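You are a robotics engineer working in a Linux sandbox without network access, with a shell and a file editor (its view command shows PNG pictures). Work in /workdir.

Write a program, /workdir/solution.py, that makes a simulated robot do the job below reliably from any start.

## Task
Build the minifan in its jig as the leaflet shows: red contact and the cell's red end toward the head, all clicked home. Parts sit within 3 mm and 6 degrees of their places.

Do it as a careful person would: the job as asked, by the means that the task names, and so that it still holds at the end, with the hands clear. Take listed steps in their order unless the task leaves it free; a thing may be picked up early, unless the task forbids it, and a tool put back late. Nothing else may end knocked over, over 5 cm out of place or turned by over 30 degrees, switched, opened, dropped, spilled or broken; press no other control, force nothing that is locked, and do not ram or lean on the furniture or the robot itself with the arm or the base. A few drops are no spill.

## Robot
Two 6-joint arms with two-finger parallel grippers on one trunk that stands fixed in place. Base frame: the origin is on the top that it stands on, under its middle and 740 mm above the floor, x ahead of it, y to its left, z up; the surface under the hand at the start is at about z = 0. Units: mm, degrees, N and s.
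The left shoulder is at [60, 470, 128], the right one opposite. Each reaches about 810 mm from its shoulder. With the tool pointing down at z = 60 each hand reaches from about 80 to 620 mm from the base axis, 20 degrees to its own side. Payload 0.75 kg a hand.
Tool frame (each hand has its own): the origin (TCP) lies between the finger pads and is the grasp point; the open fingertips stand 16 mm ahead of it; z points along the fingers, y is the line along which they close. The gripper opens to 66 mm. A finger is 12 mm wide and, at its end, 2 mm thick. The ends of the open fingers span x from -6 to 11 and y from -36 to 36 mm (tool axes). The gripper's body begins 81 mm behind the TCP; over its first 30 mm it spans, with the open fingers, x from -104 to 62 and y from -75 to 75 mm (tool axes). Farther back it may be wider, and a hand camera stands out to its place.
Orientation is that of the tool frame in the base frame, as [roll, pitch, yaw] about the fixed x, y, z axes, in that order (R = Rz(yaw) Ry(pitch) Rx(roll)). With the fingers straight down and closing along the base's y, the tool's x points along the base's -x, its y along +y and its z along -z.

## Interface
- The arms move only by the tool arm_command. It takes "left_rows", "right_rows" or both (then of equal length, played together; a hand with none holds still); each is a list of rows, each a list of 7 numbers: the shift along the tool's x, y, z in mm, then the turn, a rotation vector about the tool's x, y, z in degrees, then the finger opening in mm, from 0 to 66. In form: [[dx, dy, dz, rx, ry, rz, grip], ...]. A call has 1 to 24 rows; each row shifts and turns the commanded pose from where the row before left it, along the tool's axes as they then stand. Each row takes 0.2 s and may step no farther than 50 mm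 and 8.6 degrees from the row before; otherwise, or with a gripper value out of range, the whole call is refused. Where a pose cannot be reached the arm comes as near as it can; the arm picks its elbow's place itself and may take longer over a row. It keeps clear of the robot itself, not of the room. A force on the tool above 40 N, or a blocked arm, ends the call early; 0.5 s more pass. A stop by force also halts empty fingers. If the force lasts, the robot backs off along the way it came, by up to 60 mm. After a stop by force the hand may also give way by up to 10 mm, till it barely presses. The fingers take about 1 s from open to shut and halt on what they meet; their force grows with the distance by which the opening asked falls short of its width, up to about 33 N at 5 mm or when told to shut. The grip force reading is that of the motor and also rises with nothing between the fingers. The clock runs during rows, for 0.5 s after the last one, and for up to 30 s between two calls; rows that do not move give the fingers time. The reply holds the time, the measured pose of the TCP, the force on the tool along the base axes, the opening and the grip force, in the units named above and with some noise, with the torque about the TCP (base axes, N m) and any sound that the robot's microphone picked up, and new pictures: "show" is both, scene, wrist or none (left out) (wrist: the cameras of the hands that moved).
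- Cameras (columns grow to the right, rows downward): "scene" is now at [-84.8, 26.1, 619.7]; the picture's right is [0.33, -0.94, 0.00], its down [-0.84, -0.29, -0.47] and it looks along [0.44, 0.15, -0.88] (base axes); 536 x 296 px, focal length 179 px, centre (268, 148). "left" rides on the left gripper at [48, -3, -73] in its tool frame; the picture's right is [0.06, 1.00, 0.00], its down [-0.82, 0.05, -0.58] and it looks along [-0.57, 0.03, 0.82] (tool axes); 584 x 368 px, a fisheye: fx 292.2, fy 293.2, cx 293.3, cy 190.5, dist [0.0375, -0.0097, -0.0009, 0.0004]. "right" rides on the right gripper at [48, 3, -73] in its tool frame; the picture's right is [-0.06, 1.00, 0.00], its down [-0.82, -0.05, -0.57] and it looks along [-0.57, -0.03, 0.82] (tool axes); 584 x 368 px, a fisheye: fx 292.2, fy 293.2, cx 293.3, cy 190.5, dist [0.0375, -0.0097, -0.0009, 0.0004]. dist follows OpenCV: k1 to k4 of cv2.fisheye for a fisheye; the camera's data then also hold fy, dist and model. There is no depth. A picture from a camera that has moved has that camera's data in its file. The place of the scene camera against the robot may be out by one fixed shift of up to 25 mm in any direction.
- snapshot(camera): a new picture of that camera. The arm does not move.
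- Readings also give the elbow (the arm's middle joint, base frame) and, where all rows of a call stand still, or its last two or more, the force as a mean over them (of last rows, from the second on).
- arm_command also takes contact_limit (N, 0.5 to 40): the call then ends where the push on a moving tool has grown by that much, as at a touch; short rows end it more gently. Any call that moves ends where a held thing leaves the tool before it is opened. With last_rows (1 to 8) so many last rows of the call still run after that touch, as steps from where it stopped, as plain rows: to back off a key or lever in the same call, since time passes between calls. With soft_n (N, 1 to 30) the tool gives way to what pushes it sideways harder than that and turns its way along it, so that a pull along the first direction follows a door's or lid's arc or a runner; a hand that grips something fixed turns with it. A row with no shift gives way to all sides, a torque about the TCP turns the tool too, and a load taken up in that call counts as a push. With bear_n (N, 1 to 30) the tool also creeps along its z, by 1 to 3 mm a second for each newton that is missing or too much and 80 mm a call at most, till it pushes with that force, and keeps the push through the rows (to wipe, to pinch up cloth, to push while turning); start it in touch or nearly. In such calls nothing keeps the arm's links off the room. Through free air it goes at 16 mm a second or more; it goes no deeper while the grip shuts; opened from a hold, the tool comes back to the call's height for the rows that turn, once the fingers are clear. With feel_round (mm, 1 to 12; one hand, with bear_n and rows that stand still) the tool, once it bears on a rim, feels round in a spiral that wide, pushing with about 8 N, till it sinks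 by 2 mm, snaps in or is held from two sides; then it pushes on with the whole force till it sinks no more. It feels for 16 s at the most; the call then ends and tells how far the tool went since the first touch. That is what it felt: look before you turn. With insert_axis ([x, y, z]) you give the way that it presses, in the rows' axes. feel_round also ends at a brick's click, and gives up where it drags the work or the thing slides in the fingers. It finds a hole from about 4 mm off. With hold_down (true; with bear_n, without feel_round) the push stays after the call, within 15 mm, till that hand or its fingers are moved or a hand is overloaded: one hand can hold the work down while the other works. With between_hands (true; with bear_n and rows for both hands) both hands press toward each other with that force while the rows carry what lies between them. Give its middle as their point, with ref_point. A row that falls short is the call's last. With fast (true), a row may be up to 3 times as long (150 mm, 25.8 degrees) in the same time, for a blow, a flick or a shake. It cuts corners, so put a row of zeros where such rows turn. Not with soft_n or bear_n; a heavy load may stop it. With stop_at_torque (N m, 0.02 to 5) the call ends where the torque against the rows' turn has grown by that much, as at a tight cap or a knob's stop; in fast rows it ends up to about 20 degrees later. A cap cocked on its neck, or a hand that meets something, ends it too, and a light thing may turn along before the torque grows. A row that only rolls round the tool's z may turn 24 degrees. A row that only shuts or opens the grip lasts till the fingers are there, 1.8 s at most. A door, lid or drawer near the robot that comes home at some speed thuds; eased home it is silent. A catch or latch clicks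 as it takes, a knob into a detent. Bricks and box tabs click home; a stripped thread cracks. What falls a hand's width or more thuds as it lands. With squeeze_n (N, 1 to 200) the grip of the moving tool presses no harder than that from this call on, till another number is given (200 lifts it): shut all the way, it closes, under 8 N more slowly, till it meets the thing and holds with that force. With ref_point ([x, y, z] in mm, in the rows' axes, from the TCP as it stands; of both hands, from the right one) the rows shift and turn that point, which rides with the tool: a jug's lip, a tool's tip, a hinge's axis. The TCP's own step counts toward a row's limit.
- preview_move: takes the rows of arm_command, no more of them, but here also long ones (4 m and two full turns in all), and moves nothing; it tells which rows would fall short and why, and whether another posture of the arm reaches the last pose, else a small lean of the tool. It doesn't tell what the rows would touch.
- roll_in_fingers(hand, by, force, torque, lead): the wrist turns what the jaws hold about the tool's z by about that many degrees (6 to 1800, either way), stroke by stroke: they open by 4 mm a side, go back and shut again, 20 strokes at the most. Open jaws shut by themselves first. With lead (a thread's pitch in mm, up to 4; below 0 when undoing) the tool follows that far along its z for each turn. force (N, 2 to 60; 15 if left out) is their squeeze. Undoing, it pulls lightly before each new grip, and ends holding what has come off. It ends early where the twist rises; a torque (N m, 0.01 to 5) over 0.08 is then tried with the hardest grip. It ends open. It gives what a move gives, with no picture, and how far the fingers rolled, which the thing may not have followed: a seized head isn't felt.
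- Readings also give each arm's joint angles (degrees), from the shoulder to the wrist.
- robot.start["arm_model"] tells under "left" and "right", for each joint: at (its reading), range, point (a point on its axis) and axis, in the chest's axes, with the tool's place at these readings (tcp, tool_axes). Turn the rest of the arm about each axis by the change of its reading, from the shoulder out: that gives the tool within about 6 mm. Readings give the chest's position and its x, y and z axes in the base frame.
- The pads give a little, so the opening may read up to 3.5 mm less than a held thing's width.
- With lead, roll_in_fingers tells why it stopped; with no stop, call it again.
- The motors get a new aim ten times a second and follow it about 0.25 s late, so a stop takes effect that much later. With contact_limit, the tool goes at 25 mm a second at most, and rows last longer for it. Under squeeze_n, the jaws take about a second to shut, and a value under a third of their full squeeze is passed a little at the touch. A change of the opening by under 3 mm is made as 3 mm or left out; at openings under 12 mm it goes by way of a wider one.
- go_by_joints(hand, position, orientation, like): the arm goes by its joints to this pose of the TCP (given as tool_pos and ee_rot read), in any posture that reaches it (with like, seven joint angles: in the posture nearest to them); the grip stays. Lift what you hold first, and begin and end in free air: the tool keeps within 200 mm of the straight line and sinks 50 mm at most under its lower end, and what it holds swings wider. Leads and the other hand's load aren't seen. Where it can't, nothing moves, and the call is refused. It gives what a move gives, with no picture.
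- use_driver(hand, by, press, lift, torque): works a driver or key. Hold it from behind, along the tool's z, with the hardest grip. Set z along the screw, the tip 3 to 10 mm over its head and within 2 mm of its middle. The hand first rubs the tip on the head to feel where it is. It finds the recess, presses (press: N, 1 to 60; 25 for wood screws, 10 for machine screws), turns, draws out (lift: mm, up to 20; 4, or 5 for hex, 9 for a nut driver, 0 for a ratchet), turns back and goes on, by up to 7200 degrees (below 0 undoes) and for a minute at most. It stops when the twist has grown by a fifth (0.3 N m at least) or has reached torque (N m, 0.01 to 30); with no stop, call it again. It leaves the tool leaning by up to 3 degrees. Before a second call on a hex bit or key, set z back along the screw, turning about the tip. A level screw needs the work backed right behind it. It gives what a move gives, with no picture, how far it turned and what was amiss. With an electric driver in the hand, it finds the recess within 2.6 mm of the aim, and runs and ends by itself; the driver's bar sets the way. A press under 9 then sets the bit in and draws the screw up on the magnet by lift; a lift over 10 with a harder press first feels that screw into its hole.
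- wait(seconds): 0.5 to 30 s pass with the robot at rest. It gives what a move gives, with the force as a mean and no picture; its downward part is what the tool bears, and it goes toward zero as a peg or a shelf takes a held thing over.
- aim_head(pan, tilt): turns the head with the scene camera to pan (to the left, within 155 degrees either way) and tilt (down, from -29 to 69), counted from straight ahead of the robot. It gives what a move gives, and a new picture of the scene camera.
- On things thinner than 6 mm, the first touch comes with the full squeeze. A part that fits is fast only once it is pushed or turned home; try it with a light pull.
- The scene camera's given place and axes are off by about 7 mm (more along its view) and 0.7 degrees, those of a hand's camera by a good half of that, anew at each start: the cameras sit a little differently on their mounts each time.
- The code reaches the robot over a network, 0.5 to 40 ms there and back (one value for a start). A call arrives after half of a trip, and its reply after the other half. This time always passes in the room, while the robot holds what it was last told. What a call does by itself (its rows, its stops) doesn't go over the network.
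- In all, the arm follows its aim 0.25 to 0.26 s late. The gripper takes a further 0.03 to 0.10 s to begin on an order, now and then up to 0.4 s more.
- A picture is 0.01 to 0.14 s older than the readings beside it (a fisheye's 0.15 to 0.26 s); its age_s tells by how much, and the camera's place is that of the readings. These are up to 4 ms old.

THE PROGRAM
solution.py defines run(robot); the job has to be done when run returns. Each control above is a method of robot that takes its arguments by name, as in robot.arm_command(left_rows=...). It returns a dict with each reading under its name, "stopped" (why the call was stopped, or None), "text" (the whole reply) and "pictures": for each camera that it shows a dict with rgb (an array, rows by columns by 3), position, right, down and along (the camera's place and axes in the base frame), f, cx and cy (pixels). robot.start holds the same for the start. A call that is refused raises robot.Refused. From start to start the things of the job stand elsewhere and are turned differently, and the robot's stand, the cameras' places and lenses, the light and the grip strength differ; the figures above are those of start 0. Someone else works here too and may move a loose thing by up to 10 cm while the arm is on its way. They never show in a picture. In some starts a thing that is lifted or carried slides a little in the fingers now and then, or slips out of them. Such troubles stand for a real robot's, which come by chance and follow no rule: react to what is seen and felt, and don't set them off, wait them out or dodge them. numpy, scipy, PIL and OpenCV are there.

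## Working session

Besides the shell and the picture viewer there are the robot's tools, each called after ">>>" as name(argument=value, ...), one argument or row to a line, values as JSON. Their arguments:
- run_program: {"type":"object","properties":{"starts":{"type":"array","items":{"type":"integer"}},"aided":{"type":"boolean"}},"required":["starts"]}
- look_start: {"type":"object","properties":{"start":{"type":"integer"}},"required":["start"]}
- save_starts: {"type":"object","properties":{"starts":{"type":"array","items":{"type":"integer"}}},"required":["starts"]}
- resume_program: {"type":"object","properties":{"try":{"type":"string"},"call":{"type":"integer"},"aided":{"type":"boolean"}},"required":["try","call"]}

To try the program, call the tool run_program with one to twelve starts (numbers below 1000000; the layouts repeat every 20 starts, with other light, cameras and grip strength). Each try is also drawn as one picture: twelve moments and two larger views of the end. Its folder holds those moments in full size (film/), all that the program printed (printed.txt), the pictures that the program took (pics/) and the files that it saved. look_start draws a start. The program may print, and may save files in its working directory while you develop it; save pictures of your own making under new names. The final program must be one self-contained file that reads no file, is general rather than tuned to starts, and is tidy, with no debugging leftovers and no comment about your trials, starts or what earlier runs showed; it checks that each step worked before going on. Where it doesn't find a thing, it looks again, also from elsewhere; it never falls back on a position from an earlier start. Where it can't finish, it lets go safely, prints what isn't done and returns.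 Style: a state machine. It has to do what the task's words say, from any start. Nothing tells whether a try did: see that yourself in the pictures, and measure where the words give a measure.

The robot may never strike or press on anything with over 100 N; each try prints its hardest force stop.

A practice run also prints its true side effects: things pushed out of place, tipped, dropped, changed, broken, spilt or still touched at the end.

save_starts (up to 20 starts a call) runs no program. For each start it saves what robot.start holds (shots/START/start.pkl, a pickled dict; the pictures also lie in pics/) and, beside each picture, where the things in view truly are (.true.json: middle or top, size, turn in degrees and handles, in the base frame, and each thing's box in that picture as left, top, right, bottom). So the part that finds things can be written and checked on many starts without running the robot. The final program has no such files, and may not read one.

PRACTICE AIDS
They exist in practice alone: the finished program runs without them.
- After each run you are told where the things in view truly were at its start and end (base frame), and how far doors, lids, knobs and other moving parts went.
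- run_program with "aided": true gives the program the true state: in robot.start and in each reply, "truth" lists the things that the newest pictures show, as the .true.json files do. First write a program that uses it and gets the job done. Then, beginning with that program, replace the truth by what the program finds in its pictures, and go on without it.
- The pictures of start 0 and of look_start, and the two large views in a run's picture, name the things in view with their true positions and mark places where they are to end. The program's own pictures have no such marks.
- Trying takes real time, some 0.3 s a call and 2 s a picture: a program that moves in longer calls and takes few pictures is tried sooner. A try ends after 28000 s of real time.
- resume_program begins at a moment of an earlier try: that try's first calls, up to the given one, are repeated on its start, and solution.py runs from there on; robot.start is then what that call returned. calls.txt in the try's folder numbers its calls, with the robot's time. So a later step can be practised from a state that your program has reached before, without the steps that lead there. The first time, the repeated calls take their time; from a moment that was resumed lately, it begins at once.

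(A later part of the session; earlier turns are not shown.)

View /workdir/pics/a.png

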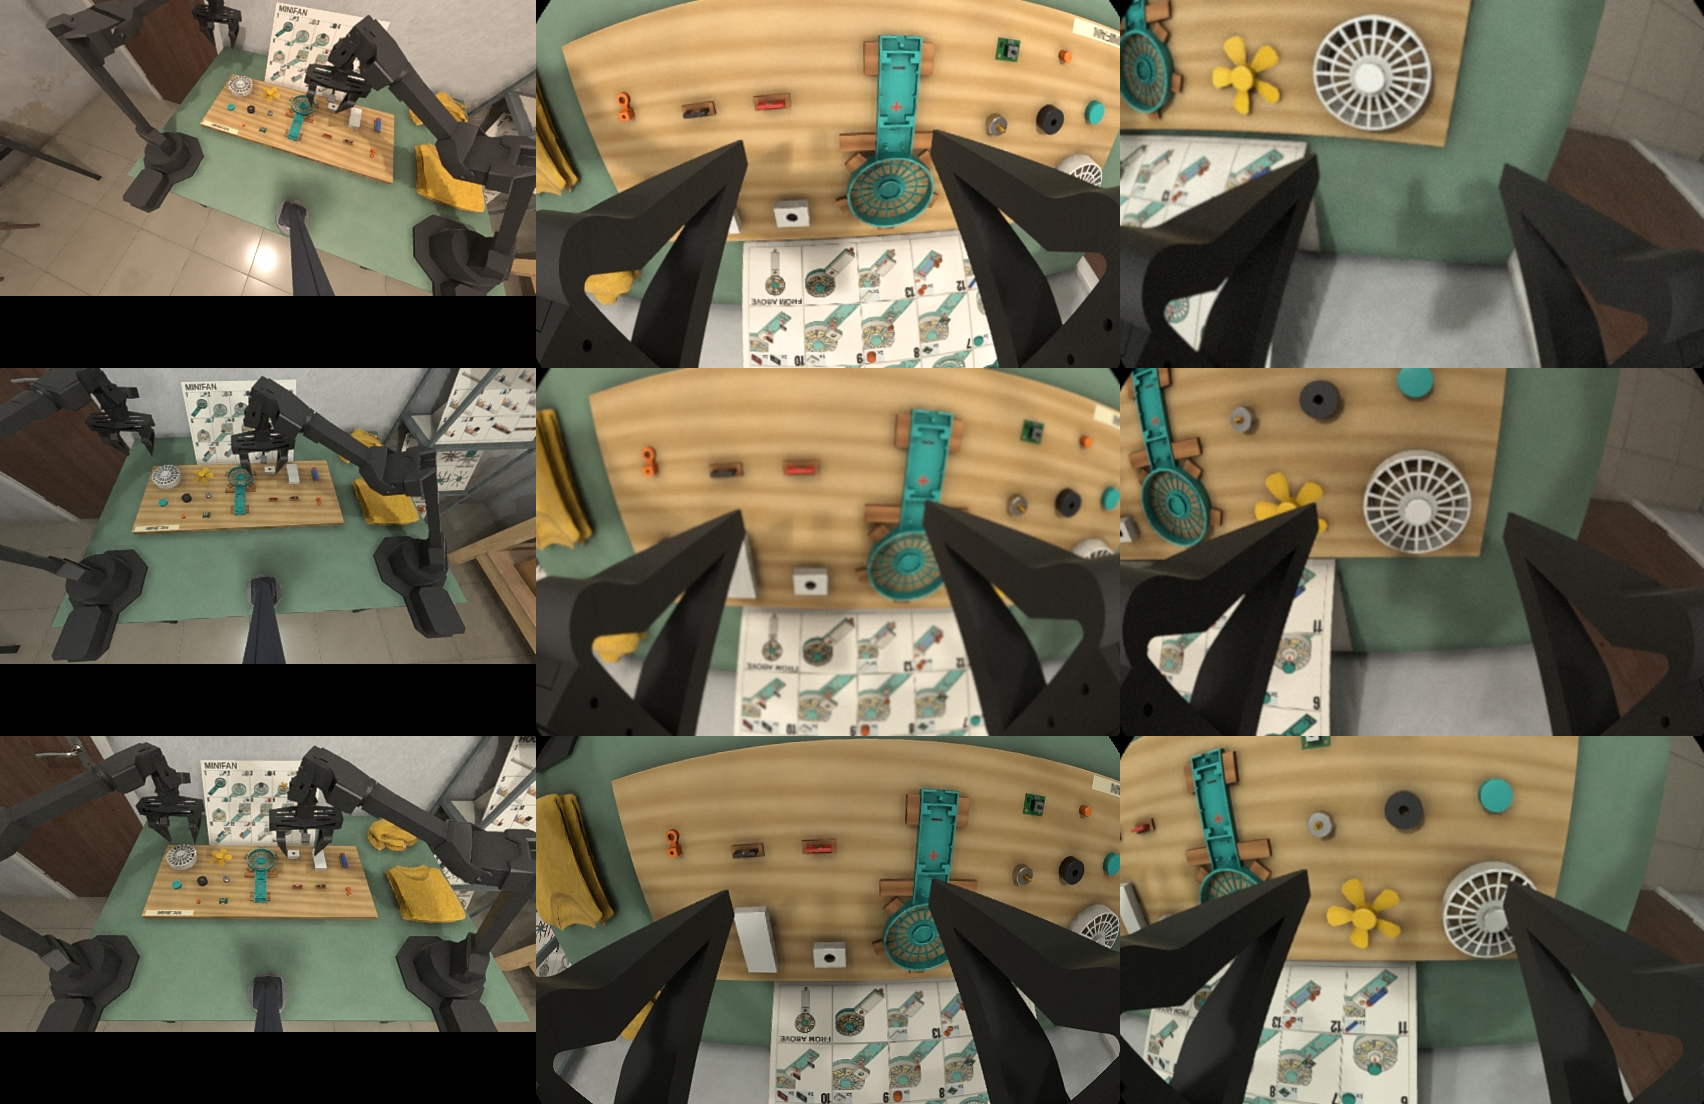

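View /workdir/pics/b.png

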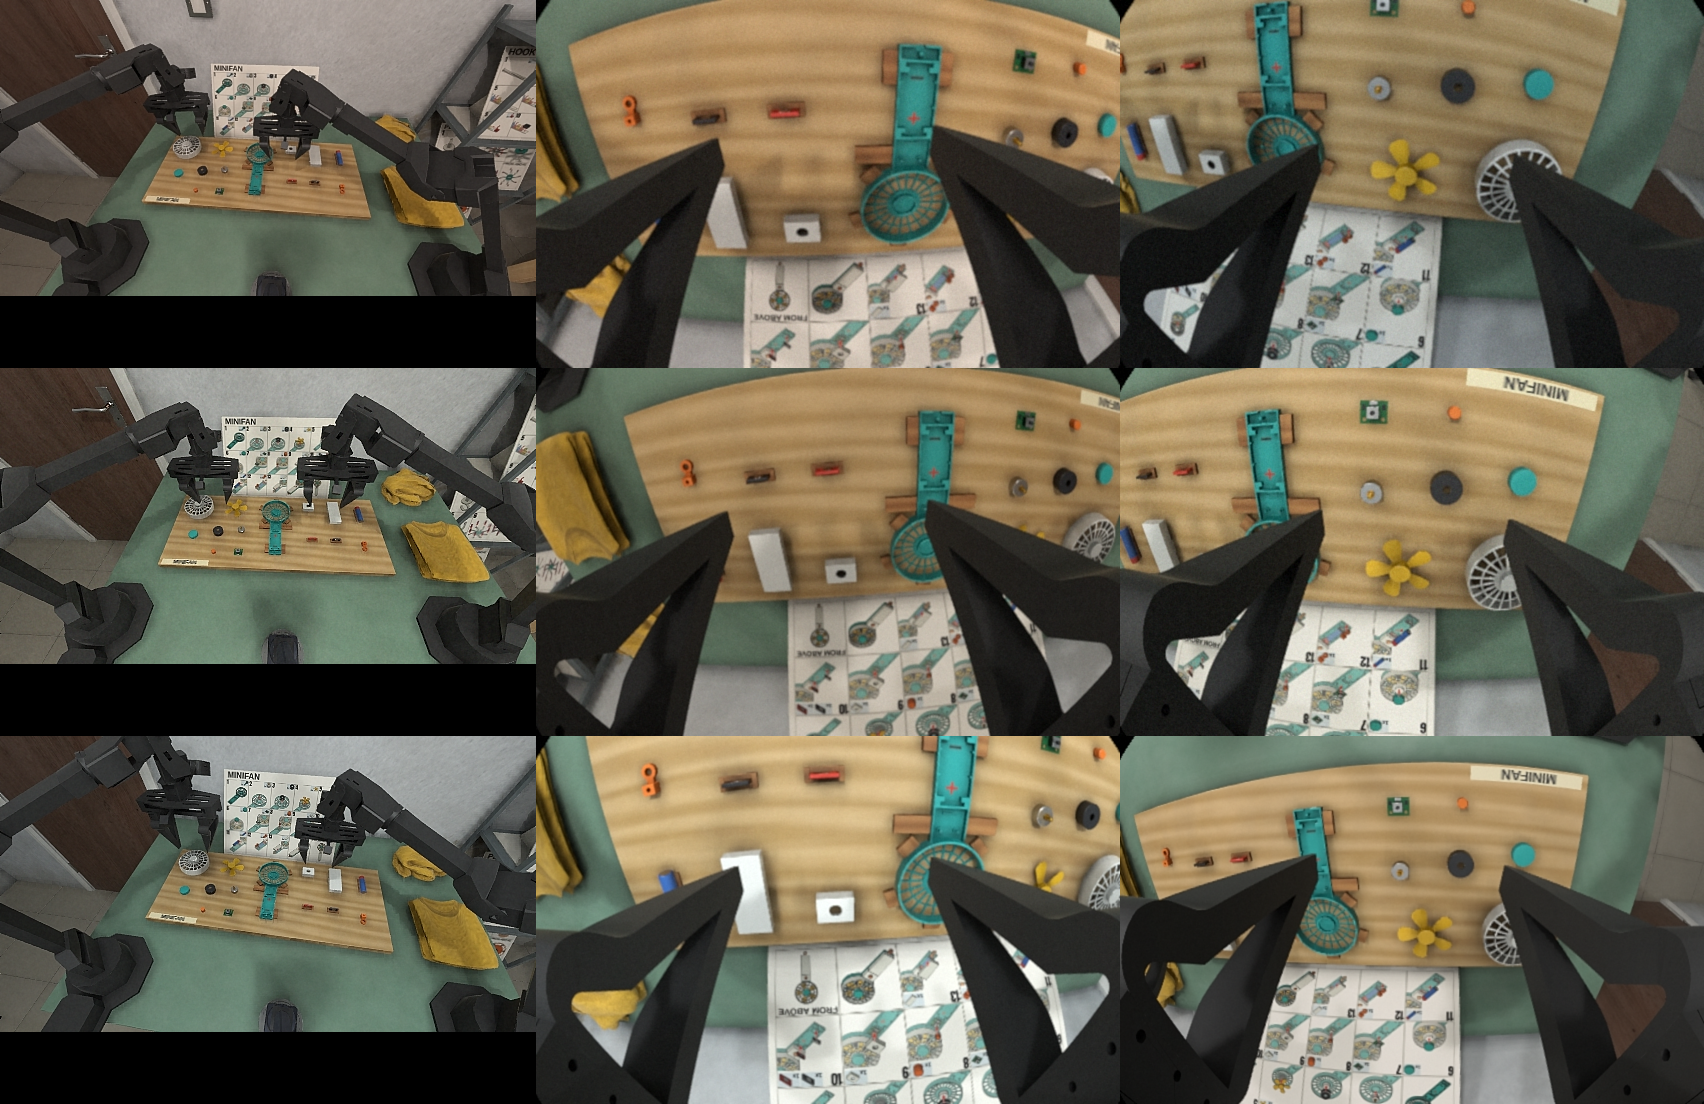

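>>> look_start(
  start=2,
)

```text
t: 0.0
left_tool_pos: [349.9, 227.1, 230.7]
left_ee_rot: [179.5, -0.7, 179.8]
left_force: [-0.2, 1.0, 0.7]
left_moment: [0.01, 0.02, 0.0]
left_finger_gap: 66.0
left_gripper_force: 0.1
left_joint angles: [39.9, 4.2, 0.0, 84.4, 0.1, 92.3, 39.7]
left_elbow: [121.9, 418.0, 423.1]
right_tool_pos: [278.5, -76.1, 257.9]
right_ee_rot: [-179.3, -0.3, -179.9]
right_force: [-0.8, -0.2, -0.6]
right_moment: [-0.01, 0.02, -0.06]
right_finger_gap: 66.0
right_gripper_force: 0.1
right_joint angles: [61.0, 20.6, 0.0, 56.0, -0.1, 104.2, 60.8]
right_elbow: [138.0, -328.9, 387.9]
chest position: [-0.0, -0.1, 128.0]
chest axes: [[1.0, 0.0, 0.0], [0.0, 1.0, 0.0], [0.0, 0.0, 1.0]]
head pan, tilt: [-0.3, 54.3]
pictures: runs/002_start2/pics/000_scene.png, runs/002_start2/pics/000_right.png, runs/002_start2/pics/000_left.png
```

View /workdir/runs/002_start2/pics/000_right.png

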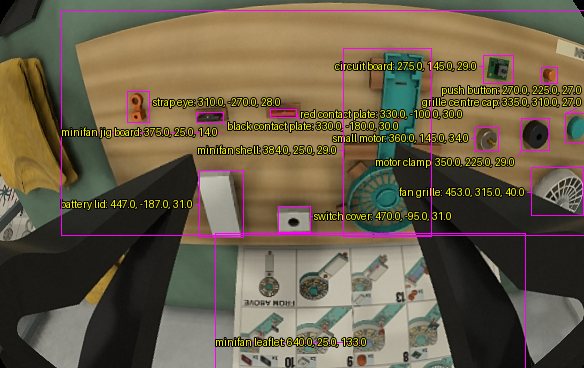

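```bash
cd /workdir; ls -R runs | head; python3 -c "
import cv2,numpy as np,pickle
for s in range(20):
    st=pickle.load(open(f'shots/{s}/start.pkl','rb'))
    o=[]
    for c in ['scene','right','left']:
        g=cv2.cvtColor(st['pictures'][c]['rgb'],cv2.COLOR_RGB2GRAY).astype(np.float32)
        a=cv2.GaussianBlur(g,(0,0),0.8);b=cv2.GaussianBlur(g,(0,0),2)
        ga=np.hypot(cv2.Sobel(a,5,1,0),cv2.Sobel(a,5,0,1));gb=np.hypot(cv2.Sobel(b,5,1,0),cv2.Sobel(b,5,0,1))
        o.append(round(float(np.percentile(ga,99.5)/np.percentile(gb,99.5)),2))
    p=st['pictures']
    print(s,o,p['left']['f'],p['left']['cx'],p['right']['dist'],p['scene']['f'])
"
```

```text
runs:
002_start2

runs/002_start2:
pics

runs/002_start2/pics:
000_left.json
000_left.png
000_right.json
0 [1.89, 1.8, 1.68] 292.2 293.3 [ 0.0375 -0.0097 -0.0009  0.0004] 178.9
1 [1.93, 1.52, 1.59] 292.2 293.3 [ 0.0375 -0.0097 -0.0009  0.0004] 195.0
2 [1.88, 1.92, 1.73] 292.2 293.3 [ 0.0375 -0.0097 -0.0009  0.0004] 219.1
3 [2.04, 1.58, 1.61] 292.2 293.3 [ 0.0375 -0.0097 -0.0009  0.0004] 202.2
4 [2.09, 1.66, 1.74] 292.2 293.3 [ 0.0375 -0.0097 -0.0009  0.0004] 210.6
5 [2.12, 1.6, 1.78] 292.2 293.3 [ 0.0375 -0.0097 -0.0009  0.0004] 229.1
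6 [2.19, 1.64, 1.89] 292.2 293.3 [ 0.0375 -0.0097 -0.0009  0.0004] 243.5
7 [2.13, 1.81, 1.84] 292.2 293.3 [ 0.0375 -0.0097 -0.0009  0.0004] 215.5
8 [2.12, 1.63, 1.94] 292.2 293.3 [ 0.0375 -0.0097 -0.0009  0.0004] 195.8
9 [1.99, 1.84, 1.9] 292.2 293.3 [ 0.0375 -0.0097 -0.0009  0.0004] 235.3
10 [2.16, 1.75, 1.74] 292.2 293.3 [ 0.0375 -0.0097 -0.0009  0.0004] 191.2
11 [2.06, 1.66, 1.58] 292.2 293.3 [ 0.0375 -0.0097 -0.0009  0.0004] 229.9
12 [1.93, 1.75, 1.6] 292.2 293.3 [ 0.0375 -0.0097 -0.0009  0.0004] 179.7
13 [2.17, 1.66, 1.59] 292.2 293.3 [ 0.0375 -0.0097 -0.0009  0.0004] 226.4
14 [1.96, 1.73, 1.9] 292.2 293.3 [ 0.0375 -0.0097 -0.0009  0.0004] 231.8
15 [2.07, 1.63, 1.81] 292.2 293.3 [ 0.0375 -0.0097 -0.0009  0.0004] 195.8
16 [2.14, 1.73, 1.66] 292.2 293.3 [ 0.0375 -0.0097 -0.0009  0.0004] 226.5
17 [2.02, 1.78, 1.92] 292.2 293.3 [ 0.0375 -0.0097 -0.0009  0.0004] 233.1
18 [1.95, 1.75, 1.55] 292.2 293.3 [ 0.0375 -0.0097 -0.0009  0.0004] 184.7
19 [1.91, 1.72, 1.67] 292.2 293.3 [ 0.0375 -0.0097 -0.0009  0.0004] 242.1
```

```bash
cd /workdir; mkdir -p dev; cat > dev/base0.py <<'EOF'
import numpy as np, cv2, pickle, time
from scipy.spatial.transform import Rotation as Rot
def rpy(a): return Rot.from_euler('xyz', a, degrees=True).as_matrix()
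R0 = np.diag([-1., 1., -1.])
def down(yaw=0, pitch=0, roll=0):
    return rpy([0,0,yaw]) @ rpy([0,-pitch,0]) @ rpy([roll,0,0]) @ R0
LOG=[]
class Arm:
    def __init__(s, robot, side):
        s.robot=robot; s.side=side; s.take(robot.start); s.cp=s.p.copy(); s.cR=s.R.copy(); s.grip=66
    def take(s, r):
        s.r=r; s.p=np.array(r[s.side+'_tool_pos']); s.R=rpy(r[s.side+'_ee_rot']); s.f=np.array(r[s.side+'_force'])
    def rows(s, p, R, grip, step=40, astep=8):
        rv=Rot.from_matrix(s.cR.T@R).as_rotvec()
        n=int(max(1,np.ceil(np.linalg.norm(p-s.cp)/step),np.ceil(np.degrees(np.linalg.norm(rv))/astep)))
        out=[]; d=(p-s.cp)/n
        for i in range(n):
            Ri=s.cR@Rot.from_rotvec(rv*i/n).as_matrix()
            out.append([*map(float,Ri.T@d),*map(float,np.degrees(rv/n)),float(grip)])
        s.cp=np.array(p,float); s.cR=R.copy(); s.grip=grip
        return out
    def go(s, p, R=None, grip=None, show=False, hold=0, step=40, tag='', **kw):
        rows=s.rows(np.array(p,float), s.cR if R is None else R, s.grip if grip is None else grip, step)
        rows+= [[0,0,0,0,0,0,s.grip]]*hold
        while rows:
            a,rows=rows[:24],rows[24:]
            k=dict(kw)
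            if show and not rows: k['show']='wrist'
            r=s.robot.arm_command(**{s.side+'_rows':a},**k)
        s.take(r)
        e=np.degrees(Rot.from_matrix(s.R@s.cR.T).as_rotvec())
        print(tag,s.side,'t',r['t'],'cmd',s.cp.round(1),'err',(s.p-s.cp).round(1),e.round(1),'f',s.f,'gap',r[s.side+'_finger_gap'],r[s.side+'_gripper_force'],r['stopped'])
        LOG.append((tag,s.side,s.cp.copy(),s.cR.copy(),r))
        return r
def dump(): pickle.dump(LOG,open('log.pkl','wb'))
EOF
cat dev/base0.py > solution.py; cat >> solution.py <<'EOF'
def cam_to(arm, cam, yaw, pitch, **kw):
    R=down(yaw,pitch)
    return arm.go(np.array(cam)-R@np.array([48,3,-73.]),R,show=True,hold=2,**kw)
def run(robot):
    L=Arm(robot,'left'); A=Arm(robot,'right')
    L.go([280,400,260])
    print(A.go(A.cp)['text'])
    cam_to(A,[400,25,300],0,20,tag='all')
    for z,x in [(275,545),(200,500),(150,470)]:
        for y in [-130,-50,30,110,180]:
            cam_to(A,[x,y,z],0,15 if z>160 else 12,tag='leaf')
        A.go(A.cp+[-50,0,30])
    A.go([350,0,250],down())
    dump()
EOF
```

```text
(no output)
```

>>> run_program(
  starts=[2],
  aided=true,
)

```text
start 2: the program ran to its end; ended at 30 s after 22 calls; force stops 0; side effects: none; picture: runs/003_start2/film.png
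truly, at the start (base frame, mm): small motor middle [360.0, 145.0, 34.0], turned -90.0 degrees; circuit board middle [275.0, 145.0, 29.0], turned -90.0 degrees; red contact plate middle [330.0, -100.0, 30.0], turned -90.0 degrees; black contact plate middle [330.0, -180.0, 30.0], turned -90.0 degrees; battery cell middle [445.0, -280.0, 30.0], turned -90.0 degrees; strap eye middle [310.0, -270.0, 28.0], turned -90.0 degrees; motor clamp middle [350.0, 225.0, 29.0], turned -90.0 degrees; fan rotor middle [463.0, 178.0, 29.0], turned -90.0 degrees; fan grille middle [453.0, 315.0, 40.0], turned -90.0 degrees; grille centre cap middle [335.0, 310.0, 27.0], turned -90.0 degrees; push button middle [270.0, 225.0, 27.0], turned -90.0 degrees; switch cover middle [470.0, -95.0, 31.0], turned -90.0 degrees; battery lid middle [447.0, -187.0, 31.0], turned -90.0 degrees; minifan shell middle [384.0, 25.0, 29.0], turned -90.0 degrees; minifan jig board middle [375.0, 25.0, 14.0], turned -90.0 degrees; minifan leaflet middle [640.0, 25.0, 133.0], turned -90.0 degrees
truly, at the end (base frame, mm): small motor middle [360.0, 145.0, 34.0], turned -90.0 degrees; circuit board middle [275.0, 145.0, 29.0], turned -90.0 degrees; red contact plate middle [330.0, -100.0, 30.0], turned -90.0 degrees; black contact plate middle [330.0, -180.0, 30.0], turned -90.0 degrees; battery cell middle [445.0, -280.0, 30.0], turned -90.0 degrees; strap eye middle [310.0, -270.0, 28.0], turned -90.0 degrees; motor clamp middle [350.0, 225.0, 29.0], turned -90.0 degrees; fan rotor middle [463.0, 178.0, 29.0], turned -90.0 degrees; fan grille middle [453.0, 315.0, 40.0], turned -90.0 degrees; grille centre cap middle [335.0, 310.0, 27.0], turned -90.0 degrees; push button middle [270.0, 225.0,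 27.0], turned -90.0 degrees; switch cover middle [470.0, -95.0, 31.0], turned -90.0 degrees; battery lid middle [447.0, -187.0, 31.0], turned -90.0 degrees; folded yellow t-shirt middle [315.0, -522.0, 31.0], turned -89.0 degrees; folded yellow t-shirt middle [325.0, -518.0, 10.0], turned -91.0 degrees; minifan shell middle [384.0, 25.0, 29.0], turned -90.0 degrees
 0.0], [0.0, 1.0, 0.0], [0.0, 0.0, 1.0]]
head pan, tilt: [-0.3, 54.3]
all right t 3.5 cmd [470.1  22.  247.8] err [-113.2  -58.2    7.8] [-0.  12.   0.3] f [-2.9 -3.2 -1.3] gap 66.0 0.1 None
leaf right t 5.6 cmd [ 610.3 -133.   216.9] err [-121.2  -60.7  -20.2] [-0.2 12.2 -0.3] f [-1.8 -1.3 -0.3] gap 66.0 0.1 None
leaf right t 6.7 cmd [610.3 -53.  216.9] err [-122.6  -68.9  -20.4] [ 0.2 12.   0.2] f [-2.9 -3.1  0.2] gap 66.0 0.0 None
leaf right t 7.4 cmd [610.3  27.  216.9] err [-123.1 -147.8  -20.5] [ 0.2 12.   0.1] f [-0.1 -1.1  1. ] gap 66.0 0.0 None
leaf right t 8.1 cmd [610.3 107.  216.9] err [-123.2 -227.7  -20.5] [ 0.2 12.   0.1] f [-0.7 -1.1  1.6] gap 66.0 0.1 None
leaf right t 8.9 cmd [610.3 177.  216.9] err [-124.2 -295.1  -20.6] [ 0.2 11.8  0.2] f [0.1 0.1 0.9] gap 66.0 0.1 None
 right t 9.9 cmd [560.3 177.  246.9] err [-116.4 -292.2  -24.2] [-0.8 12.8  0.3] f [8.4 7.7 3.8] gap 66.0 0.1 None
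leaf right t 12.6 cmd [ 565.3 -133.   141.9] err [-139.4 -294.2  -18.5] [ 0.3 12.6  0. ] f [ 6.   0.5 -0.6] gap 66.0 0.1 None
leaf right t 14.0 cmd [565.3 -53.  141.9] err [-141.6 -294.2  -13.4] [ 0.5 11.8  0.2] f [-3.4 -1.7 -0.7] gap 66.0 0.0 None
leaf right t 15.3 cmd [565.3  27.  141.9] err [-141.5 -294.8  -13.4] [ 0.4 11.8  0.3] f [-3.5 -1.8 -1.3] gap 66.0 0.0 None
leaf right t 16.6 cmd [565.3 107.  141.9] err [-141.4 -295.4  -12.8] [ 0.2 11.8  0.3] f [-4.4 -3.4 -1.2] gap 66.0 0.1 None
leaf right t 17.9 cmd [565.3 177.  141.9] err [-142.1 -294.4  -12.5] [ 0.1 11.8  0.4] f [-5.1 -4.  -0.7] gap 66.0 0.1 None
 right t 18.8 cmd [515.3 177.  171.9] err [-131.1 -291.2  -10.8] [-0.4 12.2  0.2] f [4.6 5.6 0. ] gap 66.0 0.0 None
leaf right t 21.6 cmd [ 532.1 -133.    88.6] err [-149.5 -291.9   -8.8] [ 0.5 12.2  0.2] f [ 4.1  0.9 -0.3] gap 66.0 0.1 None
leaf right t 22.9 cmd [532.1 -53.   88.6] err [-151.2 -293.4   -5.1] [ 0.6 11.5  0.2] f [-3.9 -0.9 -2.1] gap 66.0 0.1 None
leaf right t 24.3 cmd [532.1  27.   88.6] err [-151.3 -294.8   -3.7] [ 0.4 11.5  0.1] f [-3.9 -2.6 -0.7] gap 66.0 0.0 None
leaf right t 25.6 cmd [532.1 107.   88.6] err [-151.  -294.9   -3.7] [ 0.4 11.7  0.3] f [-4.8 -2.3  0.3] gap 66.0 0.1 None
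leaf right t 26.9 cmd [532.1 177.   88.6] err [-150.3 -294.1   -3.3] [ 0.3 11.7  0.3] f [-4.8 -4.1 -1.5] gap 66.0 0.1 None
 right t 27.9 cmd [482.1 177.  118.6] err [-140.4 -291.1   -1.3] [-0.2 12.   0.3] f [ 3.3  5.1 -0.7] gap 66.0 0.0 None
 right t 29.8 cmd [350.   0. 250.] err [-110.5 -292.5   25.9] [-0.  11.3 -0. ] f [2.1 1.1 1.6] gap 66.0 0.1 None
```

```bash
cd /workdir; ls runs/003_start2 runs/003_start2/pics | head -30; cat runs/003_start2/calls.txt | cut -c1-250 | head -8; python3 -c "
import pickle,numpy as np
L=pickle.load(open('runs/003_start2/log.pkl','rb'))
print(L[2][4]['text']); print(L[2][4].keys())
for l in L[1:8]:
    r=l[4]; print(r['right_joint angles'], r['right_tool_pos'], r['right_ee_rot'])
print(L[2][4]['truth'][:2])
"
```

```text
runs/003_start2:
calls.txt
film
film.png
log.pkl
pics
printed.txt
solution.py

runs/003_start2/pics:
000_left.json
000_left.png
000_right.json
000_right.png
000_scene.json
000_scene.png
003_right.json
003_right.png
004_right.json
004_right.png
006_right.json
006_right.png
007_right.json
007_right.png
008_right.json
008_right.png
009_right.json
009_right.png
011_right.json
011_right.png
1 1.5 s arm_command
2 2.2 s arm_command
3 3.5 s arm_command
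4 5.6 s arm_command
5 6.7 s arm_command
6 7.4 s arm_command
7 8.1 s arm_command
8 8.9 s arm_command
t: 3.5
left_tool_pos: [282.6, 399.2, 260.5]
left_ee_rot: [179.8, -0.6, 179.9]
left_force: [2.8, -0.9, 1.2]
left_moment: [0.04, -0.14, 0.03]
left_finger_gap: 66.0
left_gripper_force: 0.1
left_joint angles: [17.6, -22.9, 0.0, 106.7, 0.0, 97.0, 17.5]
left_elbow: [1.0, 488.9, 428.0]
right_tool_pos: [356.9, -36.2, 255.6]
right_ee_rot: [-180.0, 8.0, -179.7]
right_force: [-2.9, -3.2, -1.3]
right_moment: [0.21, -0.01, 0.06]
right_finger_gap: 66.0
right_gripper_force: 0.1
right_joint angles: [58.2, 43.6, 0.0, 16.6, -7.5, 115.3, 54.4]
right_elbow: [191.9, -258.0, 304.1]
right hand out of reach, approached as far as the arm can: row 3 (row 3: the arm is stretched; short by 19.0 mm and 2.0 degrees)
right joints allow a turn about the tool's z of: [120.0, -230.0]
chest position: [-0.0, -0.1, 128.0]
chest axes: [[1.0, 0.0, 0.0], [0.0, 1.0, 0.0], [0.0, 0.0, 1.0]]
head pan, tilt: [-0.3, 54.3]
dict_keys(['stopped', 'text', 't', 'left_tool_pos', 'left_ee_rot', 'left_force', 'left_moment', 'left_finger_gap', 'left_gripper_force', 'left_joint angles', 'left_elbow', 'right_tool_pos', 'right_ee_rot', 'right_force', 'right_moment', 'right_finger_gap', 'right_gripper_force', 'right_joint angles', 'right_elbow', 'right hand out of reach, approached as far as the arm can', "right joints allow a turn about the tool's z of", 'chest position', 'chest axes', 'head pan, tilt', 'truth', 'pictures'])
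[61.0, 20.6, 0.0, 56.1, -0.1, 104.2, 60.8] [278.5, -76.1, 257.8] [-179.3, -0.3, -179.9]
[58.2, 43.6, 0.0, 16.6, -7.5, 115.3, 54.4] [356.9, -36.2, 255.6] [-180.0, 8.0, -179.7]
[33.4, 30.9, 0.0, 51.1, -1.7, 95.7, 33.4] [489.1, -193.7, 196.7] [-179.8, 2.8, 179.7]
[39.8, 50.9, 0.0, 14.4, -1.9, 112.3, 38.8] [487.7, -121.9, 196.5] [179.8, 3.0, -179.8]
[39.9, 51.7, 0.0, 12.9, -1.9, 113.0, 39.0] [487.2, -120.8, 196.4] [179.8, 3.0, -179.9]
[39.9, 51.7, 0.0, 12.9, -1.9, 113.0, 39.0] [487.1, -120.7, 196.4] [179.8, 3.0, -179.9]
[40.3, 52.3, 0.0, 11.8, -2.1, 113.3, 39.2] [486.1, -118.1, 196.3] [179.8, 3.2, -179.8]
[{'name': 'small motor', 'centre': [360.0, 145.0, 34.0], 'size': [24.0, 24.0, 25.0], 'yaw': -90.0, 'tilt': 0, 'foot_top_z': [21.0, 46.0]}, {'name': 'circuit board', 'centre': [275.0, 145.0, 29.0], 'size': [28.0, 24.0, 15.0], 'yaw': -90.0, 'tilt': 0, 'foot_top_z': [21.0, 36.0]}]
```

View /workdir/runs/003_start2/film.png

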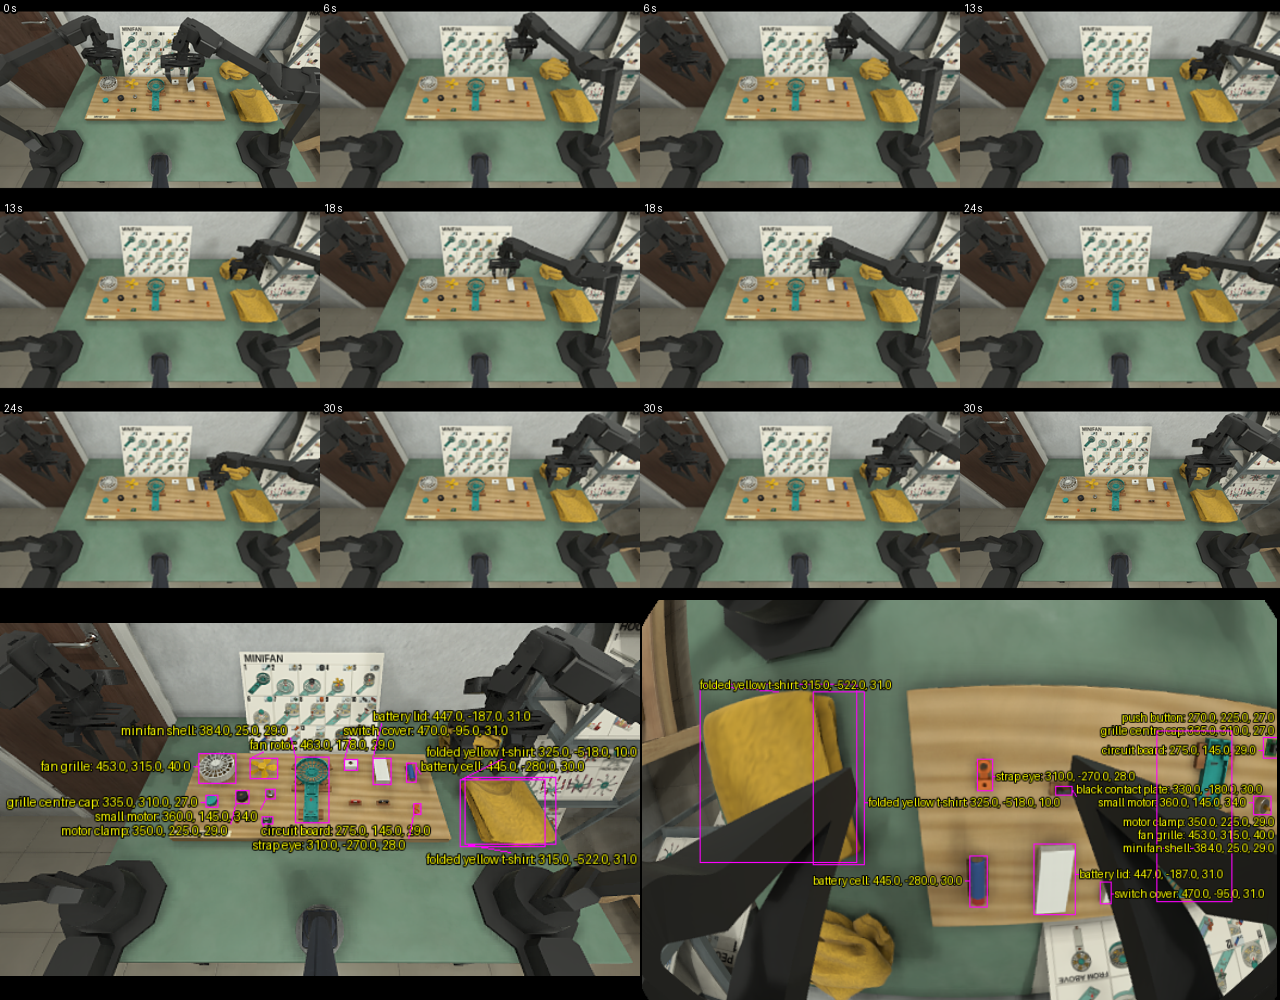

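```bash
cd /workdir; cat > dev/kin.py <<'EOF'
import numpy as np, pickle
from scipy.spatial.transform import Rotation as Rot
from scipy.optimize import least_squares
M=pickle.load(open('/workdir/shots/0/start.pkl','rb'))['arm_model']
IDX=[0,1,3,4,5,6]
def fk(side,q):
    m=M[side]; R=np.eye(3); t=np.zeros(3)
    for i,a in zip(IDX,q):
        ax=np.array(m['axis'][i]); p=np.array(m['point'][i])
        Ri=Rot.from_rotvec(ax/np.linalg.norm(ax)*np.radians(a-m['at'][i])).as_matrix()
        t=t+R@(p-Ri@p); R=R@Ri
    return R@np.array(m['tcp'])+t+[0,0,128], R@np.array(m['tool_axes']).T
def ik(side,p,R,q0=(45,30,50,0,90,0)):
    def res(q):
        a,B=fk(side,q); return np.r_[a-p,200*Rot.from_matrix(B@R.T).as_rotvec()]
    best=None
    for j in (q0[5],-120,120):
        s=least_squares(res,list(q0[:5])+[j],bounds=([-175,-104,2,-100,-105,-175],[175,70,178,100,126,175]))
        if best is None or s.cost<best.cost-1e-6: best=s
    return best.x.round(0), round(np.sqrt(2*best.cost),1)
def wd(side,p,R): return np.linalg.norm(np.array(p)-200*R[:,2]-[60,470 if side=='left' else -470,128])
EOF
cd dev; python3 -c "
from kin import *; from base0 import *
import pickle
L=pickle.load(open('../runs/003_start2/log.pkl','rb'))
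for l in L[1:5]:
    r=l[4]; q=np.array(r['right_joint angles'])[IDX]; p,R=fk('right',q); print(p.round(1),r['right_tool_pos'], wd('right',p,R))
for cam in [(450,75,260),(560,-70,300),(560,220,300),(480,-70,150),(480,220,150)]:
    R=down(0,70)@rpy([0,0,180]); p=np.array(cam)-R@[48,-3,-73]; print(p.round(),ik('left',p,R),wd('left',p,R))
print(down(0,70)@rpy([0,0,180]))
"

```

```text
[278.5 -76.5 257.2] [278.5, -76.1, 257.8] 560.0986876709541
[356.8 -36.  255.5] [356.9, -36.2, 255.6] 605.272792290933
[ 489.2 -194.   197.1] [489.1, -193.7, 196.7] 569.5451467817838
[ 487.5 -121.8  196.9] [487.7, -121.9, 196.5] 605.6544999118734
[502.  72. 190.] (array([ 57.,  28.,  83., -80.,  53., -78.]), np.float64(0.0)) 489.9278327403525
[612. -73. 230.] (array([  55.,   65.,   11.,  -59.,   54., -118.]), np.float64(52.9)) 675.6730287259899
[612. 217. 230.] (array([ 35.,  20.,  88., -81.,  33., -88.]), np.float64(0.0)) 475.07266996508275
[532. -73.  80.] (array([ 62.,  70.,  25., -70.,  60., -95.]), np.float64(8.8)) 613.2339820830808
[532. 217.  80.] (array([ 42.,  25., 113.,  64., -44., 141.]), np.float64(0.0)) 381.07206245206737
[[ 3.42020143e-01  4.18853874e-17  9.39692621e-01]
 [ 1.22464680e-16 -1.00000000e+00  0.00000000e+00]
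 [ 9.39692621e-01  1.15079156e-16 -3.42020143e-01]]
```

```bash
cd /workdir; cat dev/base0.py > solution.py; cat >> solution.py <<'EOF'
def flip(lean,az=0): return rpy([0,0,az])@down(0,lean)@rpy([0,0,180])
def run(robot):
    L=Arm(robot,'left'); A=Arm(robot,'right')
    A.go([250,-330,250])
    L.go([350,250,260],down(-90)); L.go([350,250,260],down(-179))
    L.go([450,150,260],flip(45,-10)); L.go([500,75,240],flip(90,-20)); L.go([500,75,240],flip(90),show=True,hold=2)
    for (x,z,lean),ys in [((625,250,92),[-50,20,80,150,220]),((585,175,90),[220,150,80,10,-60]),((555,150,72),[-50,10,80,150,220])]:
        for y in ys:
            az=-25 if y<0 else -12 if y<50 else 0
            L.go([x,y,z],flip(lean,az),show=True,hold=2)
        L.go(L.cp+[-50,0,0])
    L.go([450,150,260],flip(30,-10))
    dump()
EOF
```

```text
(no output)
```

>>> run_program(
  starts=[8],
)

```text
start 8: the program ran to its end; ended at 39 s after 25 calls; force stops 0; side effects: none; picture: runs/004_start8/film.png
truly, at the start (base frame, mm): small motor middle [360.0, 195.0, 34.0], turned -90.0 degrees; circuit board middle [275.0, 195.0, 29.0], turned -90.0 degrees; red contact plate middle [330.0, -50.0, 30.0], turned -90.0 degrees; black contact plate middle [330.0, -130.0, 30.0], turned -90.0 degrees; battery cell middle [445.0, -230.0, 30.0], turned -90.0 degrees; strap eye middle [310.0, -220.0, 28.0], turned -90.0 degrees; motor clamp middle [350.0, 275.0, 29.0], turned -90.0 degrees; fan rotor middle [463.0, 228.0, 29.0], turned -90.0 degrees; fan grille middle [453.0, 365.0, 40.0], turned -90.0 degrees; grille centre cap middle [335.0, 360.0, 27.0], turned -90.0 degrees; push button middle [270.0, 275.0, 27.0], turned -90.0 degrees; switch cover middle [470.0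, -45.0, 31.0], turned -90.0 degrees; battery lid middle [447.0, -137.0, 31.0], turned -90.0 degrees; minifan shell middle [384.0, 75.0, 29.0], turned -90.0 degrees; minifan jig board middle [375.0, 75.0, 14.0], turned -90.0 degrees; minifan leaflet middle [640.0, 75.0, 133.0], turned -90.0 degrees
truly, at the end (base frame, mm): small motor middle [360.0, 195.0, 34.0], turned -90.0 degrees; circuit board middle [275.0, 195.0, 29.0], turned -90.0 degrees; red contact plate middle [330.0, -50.0, 30.0], turned -90.0 degrees; black contact plate middle [330.0, -130.0, 30.0], turned -90.0 degrees; battery cell middle [445.0, -230.0, 30.0], turned -90.0 degrees; strap eye middle [310.0, -220.0, 28.0], turned -90.0 degrees; motor clamp middle [350.0, 275.0, 29.0], turned -90.0 degrees; fan rotor middle [463.0, 228.0, 29.0], turned -90.0 degrees; fan grille middle [453.0, 365.0, 40.0], turned -90.0 degrees; grille centre cap middle [335.0, 360.0, 27.0], turned -90.0 degrees; switch cover middle [470.0, -45.0, 31.0], turned -90.0 degrees; battery lid middle [447.0, -137.0, 31.0], turned -90.0 degrees; minifan shell middle [384.0, 75.0, 29.0], turned -90.0 degrees; minifan leaflet middle [640.0, 75.0, 133.0], turned -90.0 degrees; folded yellow t-shirt middle [315.0, -472.0, 31.0], turned -89.0 degrees; minifan jig board middle [375.0, 75.0, 14.0], turned -90.0 degrees
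one
 left t 8.0 cmd [350. 250. 260.] err [ 0.4 -0.2 -4.9] [0.8 0.6 0.4] f [ 0.3 -0.6 -1.8] gap 65.9 0.1 None
 left t 9.8 cmd [450. 150. 260.] err [-1.5  0.6  5.3] [-0.5  0.1  0.3] f [ 0.  -0.6  1.4] gap 65.9 0.1 None
 left t 11.5 cmd [500.  75. 240.] err [-1.   0.   4.6] [-0.5  0.3  0.2] f [-0.2 -0.3  1.4] gap 65.9 0.1 None
 left t 13.0 cmd [500.  75. 240.] err [-0.6  0.9  0.7] [ 0.2  0.2 -0.1] f [-3.6  3.6  0.1] gap 65.9 0.1 None
 left t 14.9 cmd [625. -50. 250.] err [ 1.1 -1.4 -1.7] [0.4 0.1 0.1] f [-4.2  5.1  1.2] gap 65.9 0.1 None
 left t 16.3 cmd [625.  20. 250.] err [  3.3  -4.8 -19.9] [1.1 1.1 0. ] f [ 7.6 -8.  -1.6] gap 65.9 0.0 None
 left t 17.6 cmd [625.  80. 250.] err [  3.3  -3.6 -16.4] [ 1.2  0.8 -0.4] f [ 7.  -6.4 -0.8] gap 65.9 0.1 None
 left t 18.9 cmd [625. 150. 250.] err [  3.1  -1.2 -14.1] [0.7 1.  0.4] f [ 4.6 -5.3 -0.7] gap 65.9 0.1 None
 left t 20.3 cmd [625. 220. 250.] err [  4.1  -1.9 -11.7] [0.5 1.  0.4] f [ 4.8 -3.1 -1. ] gap 65.9 0.0 None
 left t 21.2 cmd [575. 220. 250.] err [ 4.  -3.7 -8.9] [ 0.7  0.8 -0.1] f [ 5.6 -2.7 -1.6] gap 65.9 0.0 None
 left t 22.5 cmd [585. 220. 175.] err [ 0.7 -0.6  7.1] [-0.5 -0.2 -0.3] f [0.7 0.  2.3] gap 65.9 0.1 None
 left t 23.9 cmd [585. 150. 175.] err [-0.9  0.2 -0.4] [ 0.1  0.3 -0.5] f [-3.8  3.8  1.5] gap 65.9 0.1 None
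 left t 25.2 cmd [585.  80. 175.] err [-0.6 -0.5  1.4] [ 0.2  0.2 -0.5] f [-2.7  3.1  1.9] gap 65.9 0.1 None
 left t 26.5 cmd [585.  10. 175.] err [-0.6  0.7  1.5] [0.  0.1 0.4] f [-5.8  5.8  0.4] gap 65.9 0.1 None
 left t 27.8 cmd [585. -60. 175.] err [0.9 0.6 0.3] [0.1 0.2 0.3] f [-6.1  5.8  1.4] gap 65.9 0.0 None
 left t 28.8 cmd [535. -60. 175.] err [  1.6  -4.  -17.7] [ 1.2  0.7 -0.1] f [ 4.8 -8.1 -3. ] gap 65.9 0.1 None
 left t 30.3 cmd [555. -50. 150.] err [  0.    1.1 -20.5] [1.8 0.9 0.4] f [-1.   0.5 -1.9] gap 65.9 0.1 None
 left t 31.8 cmd [555.  10. 150.] err [  0.9  -1.8 -15.3] [ 0.9  0.7 -0.1] f [ 4.9 -5.3 -2.9] gap 65.9 0.1 None
 left t 33.2 cmd [555.  80. 150.] err [  0.1  -2.7 -11.4] [ 1.3  0.8 -0.1] f [ 4.6 -5.4 -2.3] gap 65.9 0.1 None
 left t 34.5 cmd [555. 150. 150.] err [  2.   -1.3 -10.5] [0.9 0.8 0.5] f [ 5.2 -6.1 -1.1] gap 65.9 0.0 None
 left t 35.8 cmd [555. 220. 150.] err [ 0.2 -1.1 -7.3] [0.7 0.8 0.3] f [ 4.4 -3.9 -0.9] gap 65.9 0.1 None
 left t 36.8 cmd [505. 220. 150.] err [ 2.2 -3.1 -4.1] [ 0.7  0.5 -0.2] f [ 3.6 -3.7 -2.7] gap 65.9 0.1 None
 left t 38.6 cmd [450. 150. 260.] err [-1.2  0.8  0.3] [ 0.1 -0.4  0.1] f [-4.   4.2 -3.1] gap 65.9 0.1 None
```

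```bash
cd /workdir; cat > dev/sheet.py <<'EOF'
import sys,cv2,numpy as np,glob
def sheet(ims,cols,out,scale=1.0,labels=None):
    ims=[cv2.resize(i,None,fx=scale,fy=scale,interpolation=cv2.INTER_CUBIC if scale>1 else cv2.INTER_AREA) for i in ims]
    h=max(i.shape[0] for i in ims); w=max(i.shape[1] for i in ims)
    ims=[cv2.copyMakeBorder(i,0,h-i.shape[0],0,w-i.shape[1],0) for i in ims]
    if labels:
        for i,l in zip(ims,labels): cv2.putText(i,str(l),(3,14),0,0.45,(0,0,0),3); cv2.putText(i,str(l),(3,14),0,0.45,(255,255,255),1)
    while len(ims)%cols: ims.append(np.zeros_like(ims[0]))
    cv2.imwrite(out,np.vstack([np.hstack(ims[i:i+cols]) for i in range(0,len(ims),cols)]),[cv2.IMWRITE_JPEG_QUALITY,92])
if __name__=='__main__':
    cols=int(sys.argv[1]); sc=float(sys.argv[2]); fs=sys.argv[3:]
    sheet([cv2.imread(f) for f in fs],cols,'/workdir/pics/a.png',sc,[f.split('/')[-1][:-4] for f in fs])
EOF
ls runs/004_start8/pics/*.png | xargs -n1 basename | tr '\n' ' '; cd runs/004_start8/pics; python3 ../../../dev/sheet.py 2 1.3 006_left.png 008_left.png 014_left.png 016_left.png 020_left.png 022_left.png
```

```text
000_left.png 000_right.png 000_scene.png 008_left.png 009_left.png 010_left.png 011_left.png 013_left.png 014_left.png 016_left.png 017_left.png 019_left.png 020_left.png 021_left.png 023_left.png 025_left.png 026_left.png 027_left.png 028_left.png [ WARN:0@0.008] global loadsave.cpp:275 findDecoder imread_('006_left.png'): can't open/read file: check file path/integrity
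[ WARN:0@0.031] global loadsave.cpp:275 findDecoder imread_('022_left.png'): can't open/read file: check file path/integrity
Traceback (most recent call last):
  File "/workdir/runs/004_start8/pics/../../../dev/sheet.py", line 12, in <module>
    sheet([cv2.imread(f) for f in fs],cols,'/workdir/pics/a.png',sc,[f.split('/')[-1][:-4] for f in fs])
    ~~~~~^^^^^^^^^^^^^^^^^^^^^^^^^^^^^^^^^^^^^^^^^^^^^^^^^^^^^^^^^^^^^^^^^^^^^^^^^^^^^^^^^^^^^^^^^^^^^^^
  File "/workdir/runs/004_start8/pics/../../../dev/sheet.py", line 3, in sheet
    ims=[cv2.resize(i,None,fx=scale,fy=scale,interpolation=cv2.INTER_CUBIC if scale>1 else cv2.INTER_AREA) for i in ims]
         ~~~~~~~~~~^^^^^^^^^^^^^^^^^^^^^^^^^^^^^^^^^^^^^^^^^^^^^^^^^^^^^^^^^^^^^^^^^^^^^^^^^^^^^^^^^^^^^^^
cv2.error: OpenCV(4.12.0) /io/opencv/modules/imgproc/src/resize.cpp:4208: error: (-215:Assertion failed) !ssize.empty() in function 'resize'
```

View /workdir/pics/a.png

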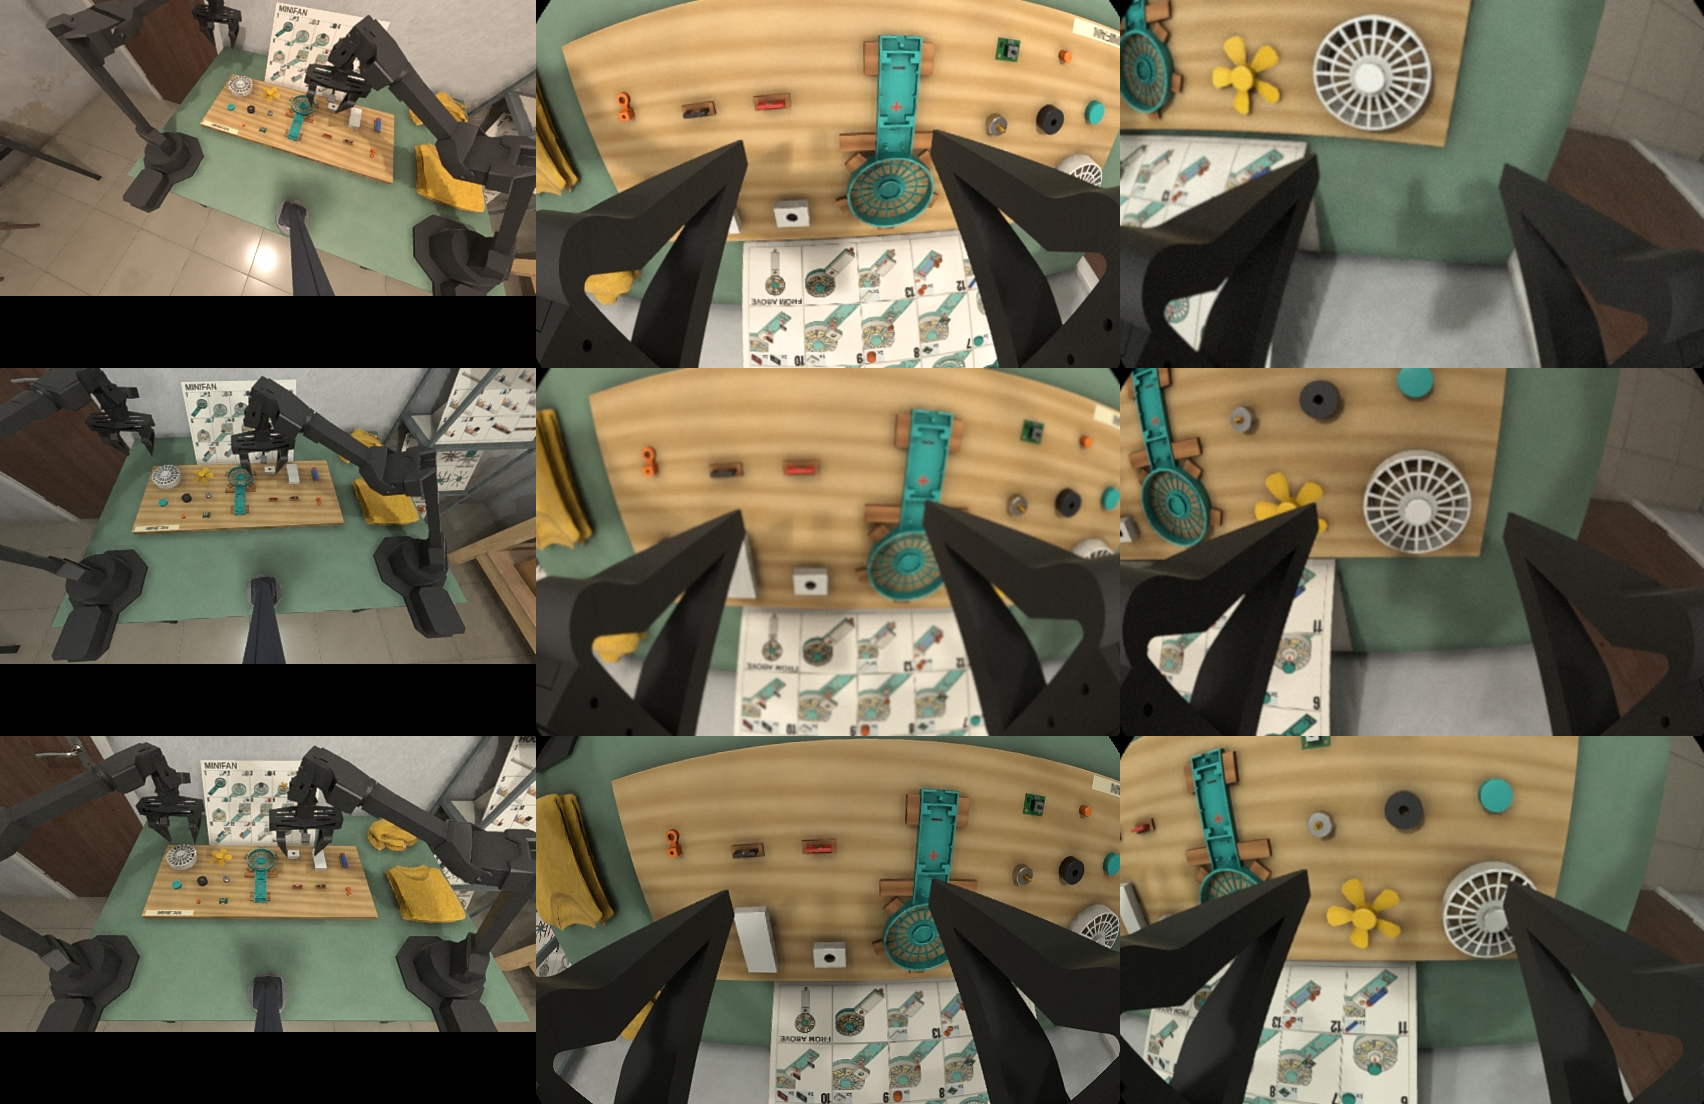

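```bash
cd /workdir/runs/004_start8/pics; python3 ../../../dev/sheet.py 2 1.3 013_left.png 010_left.png 017_left.png 020_left.png 027_left.png 025_left.png
```

```text
(no output)
```

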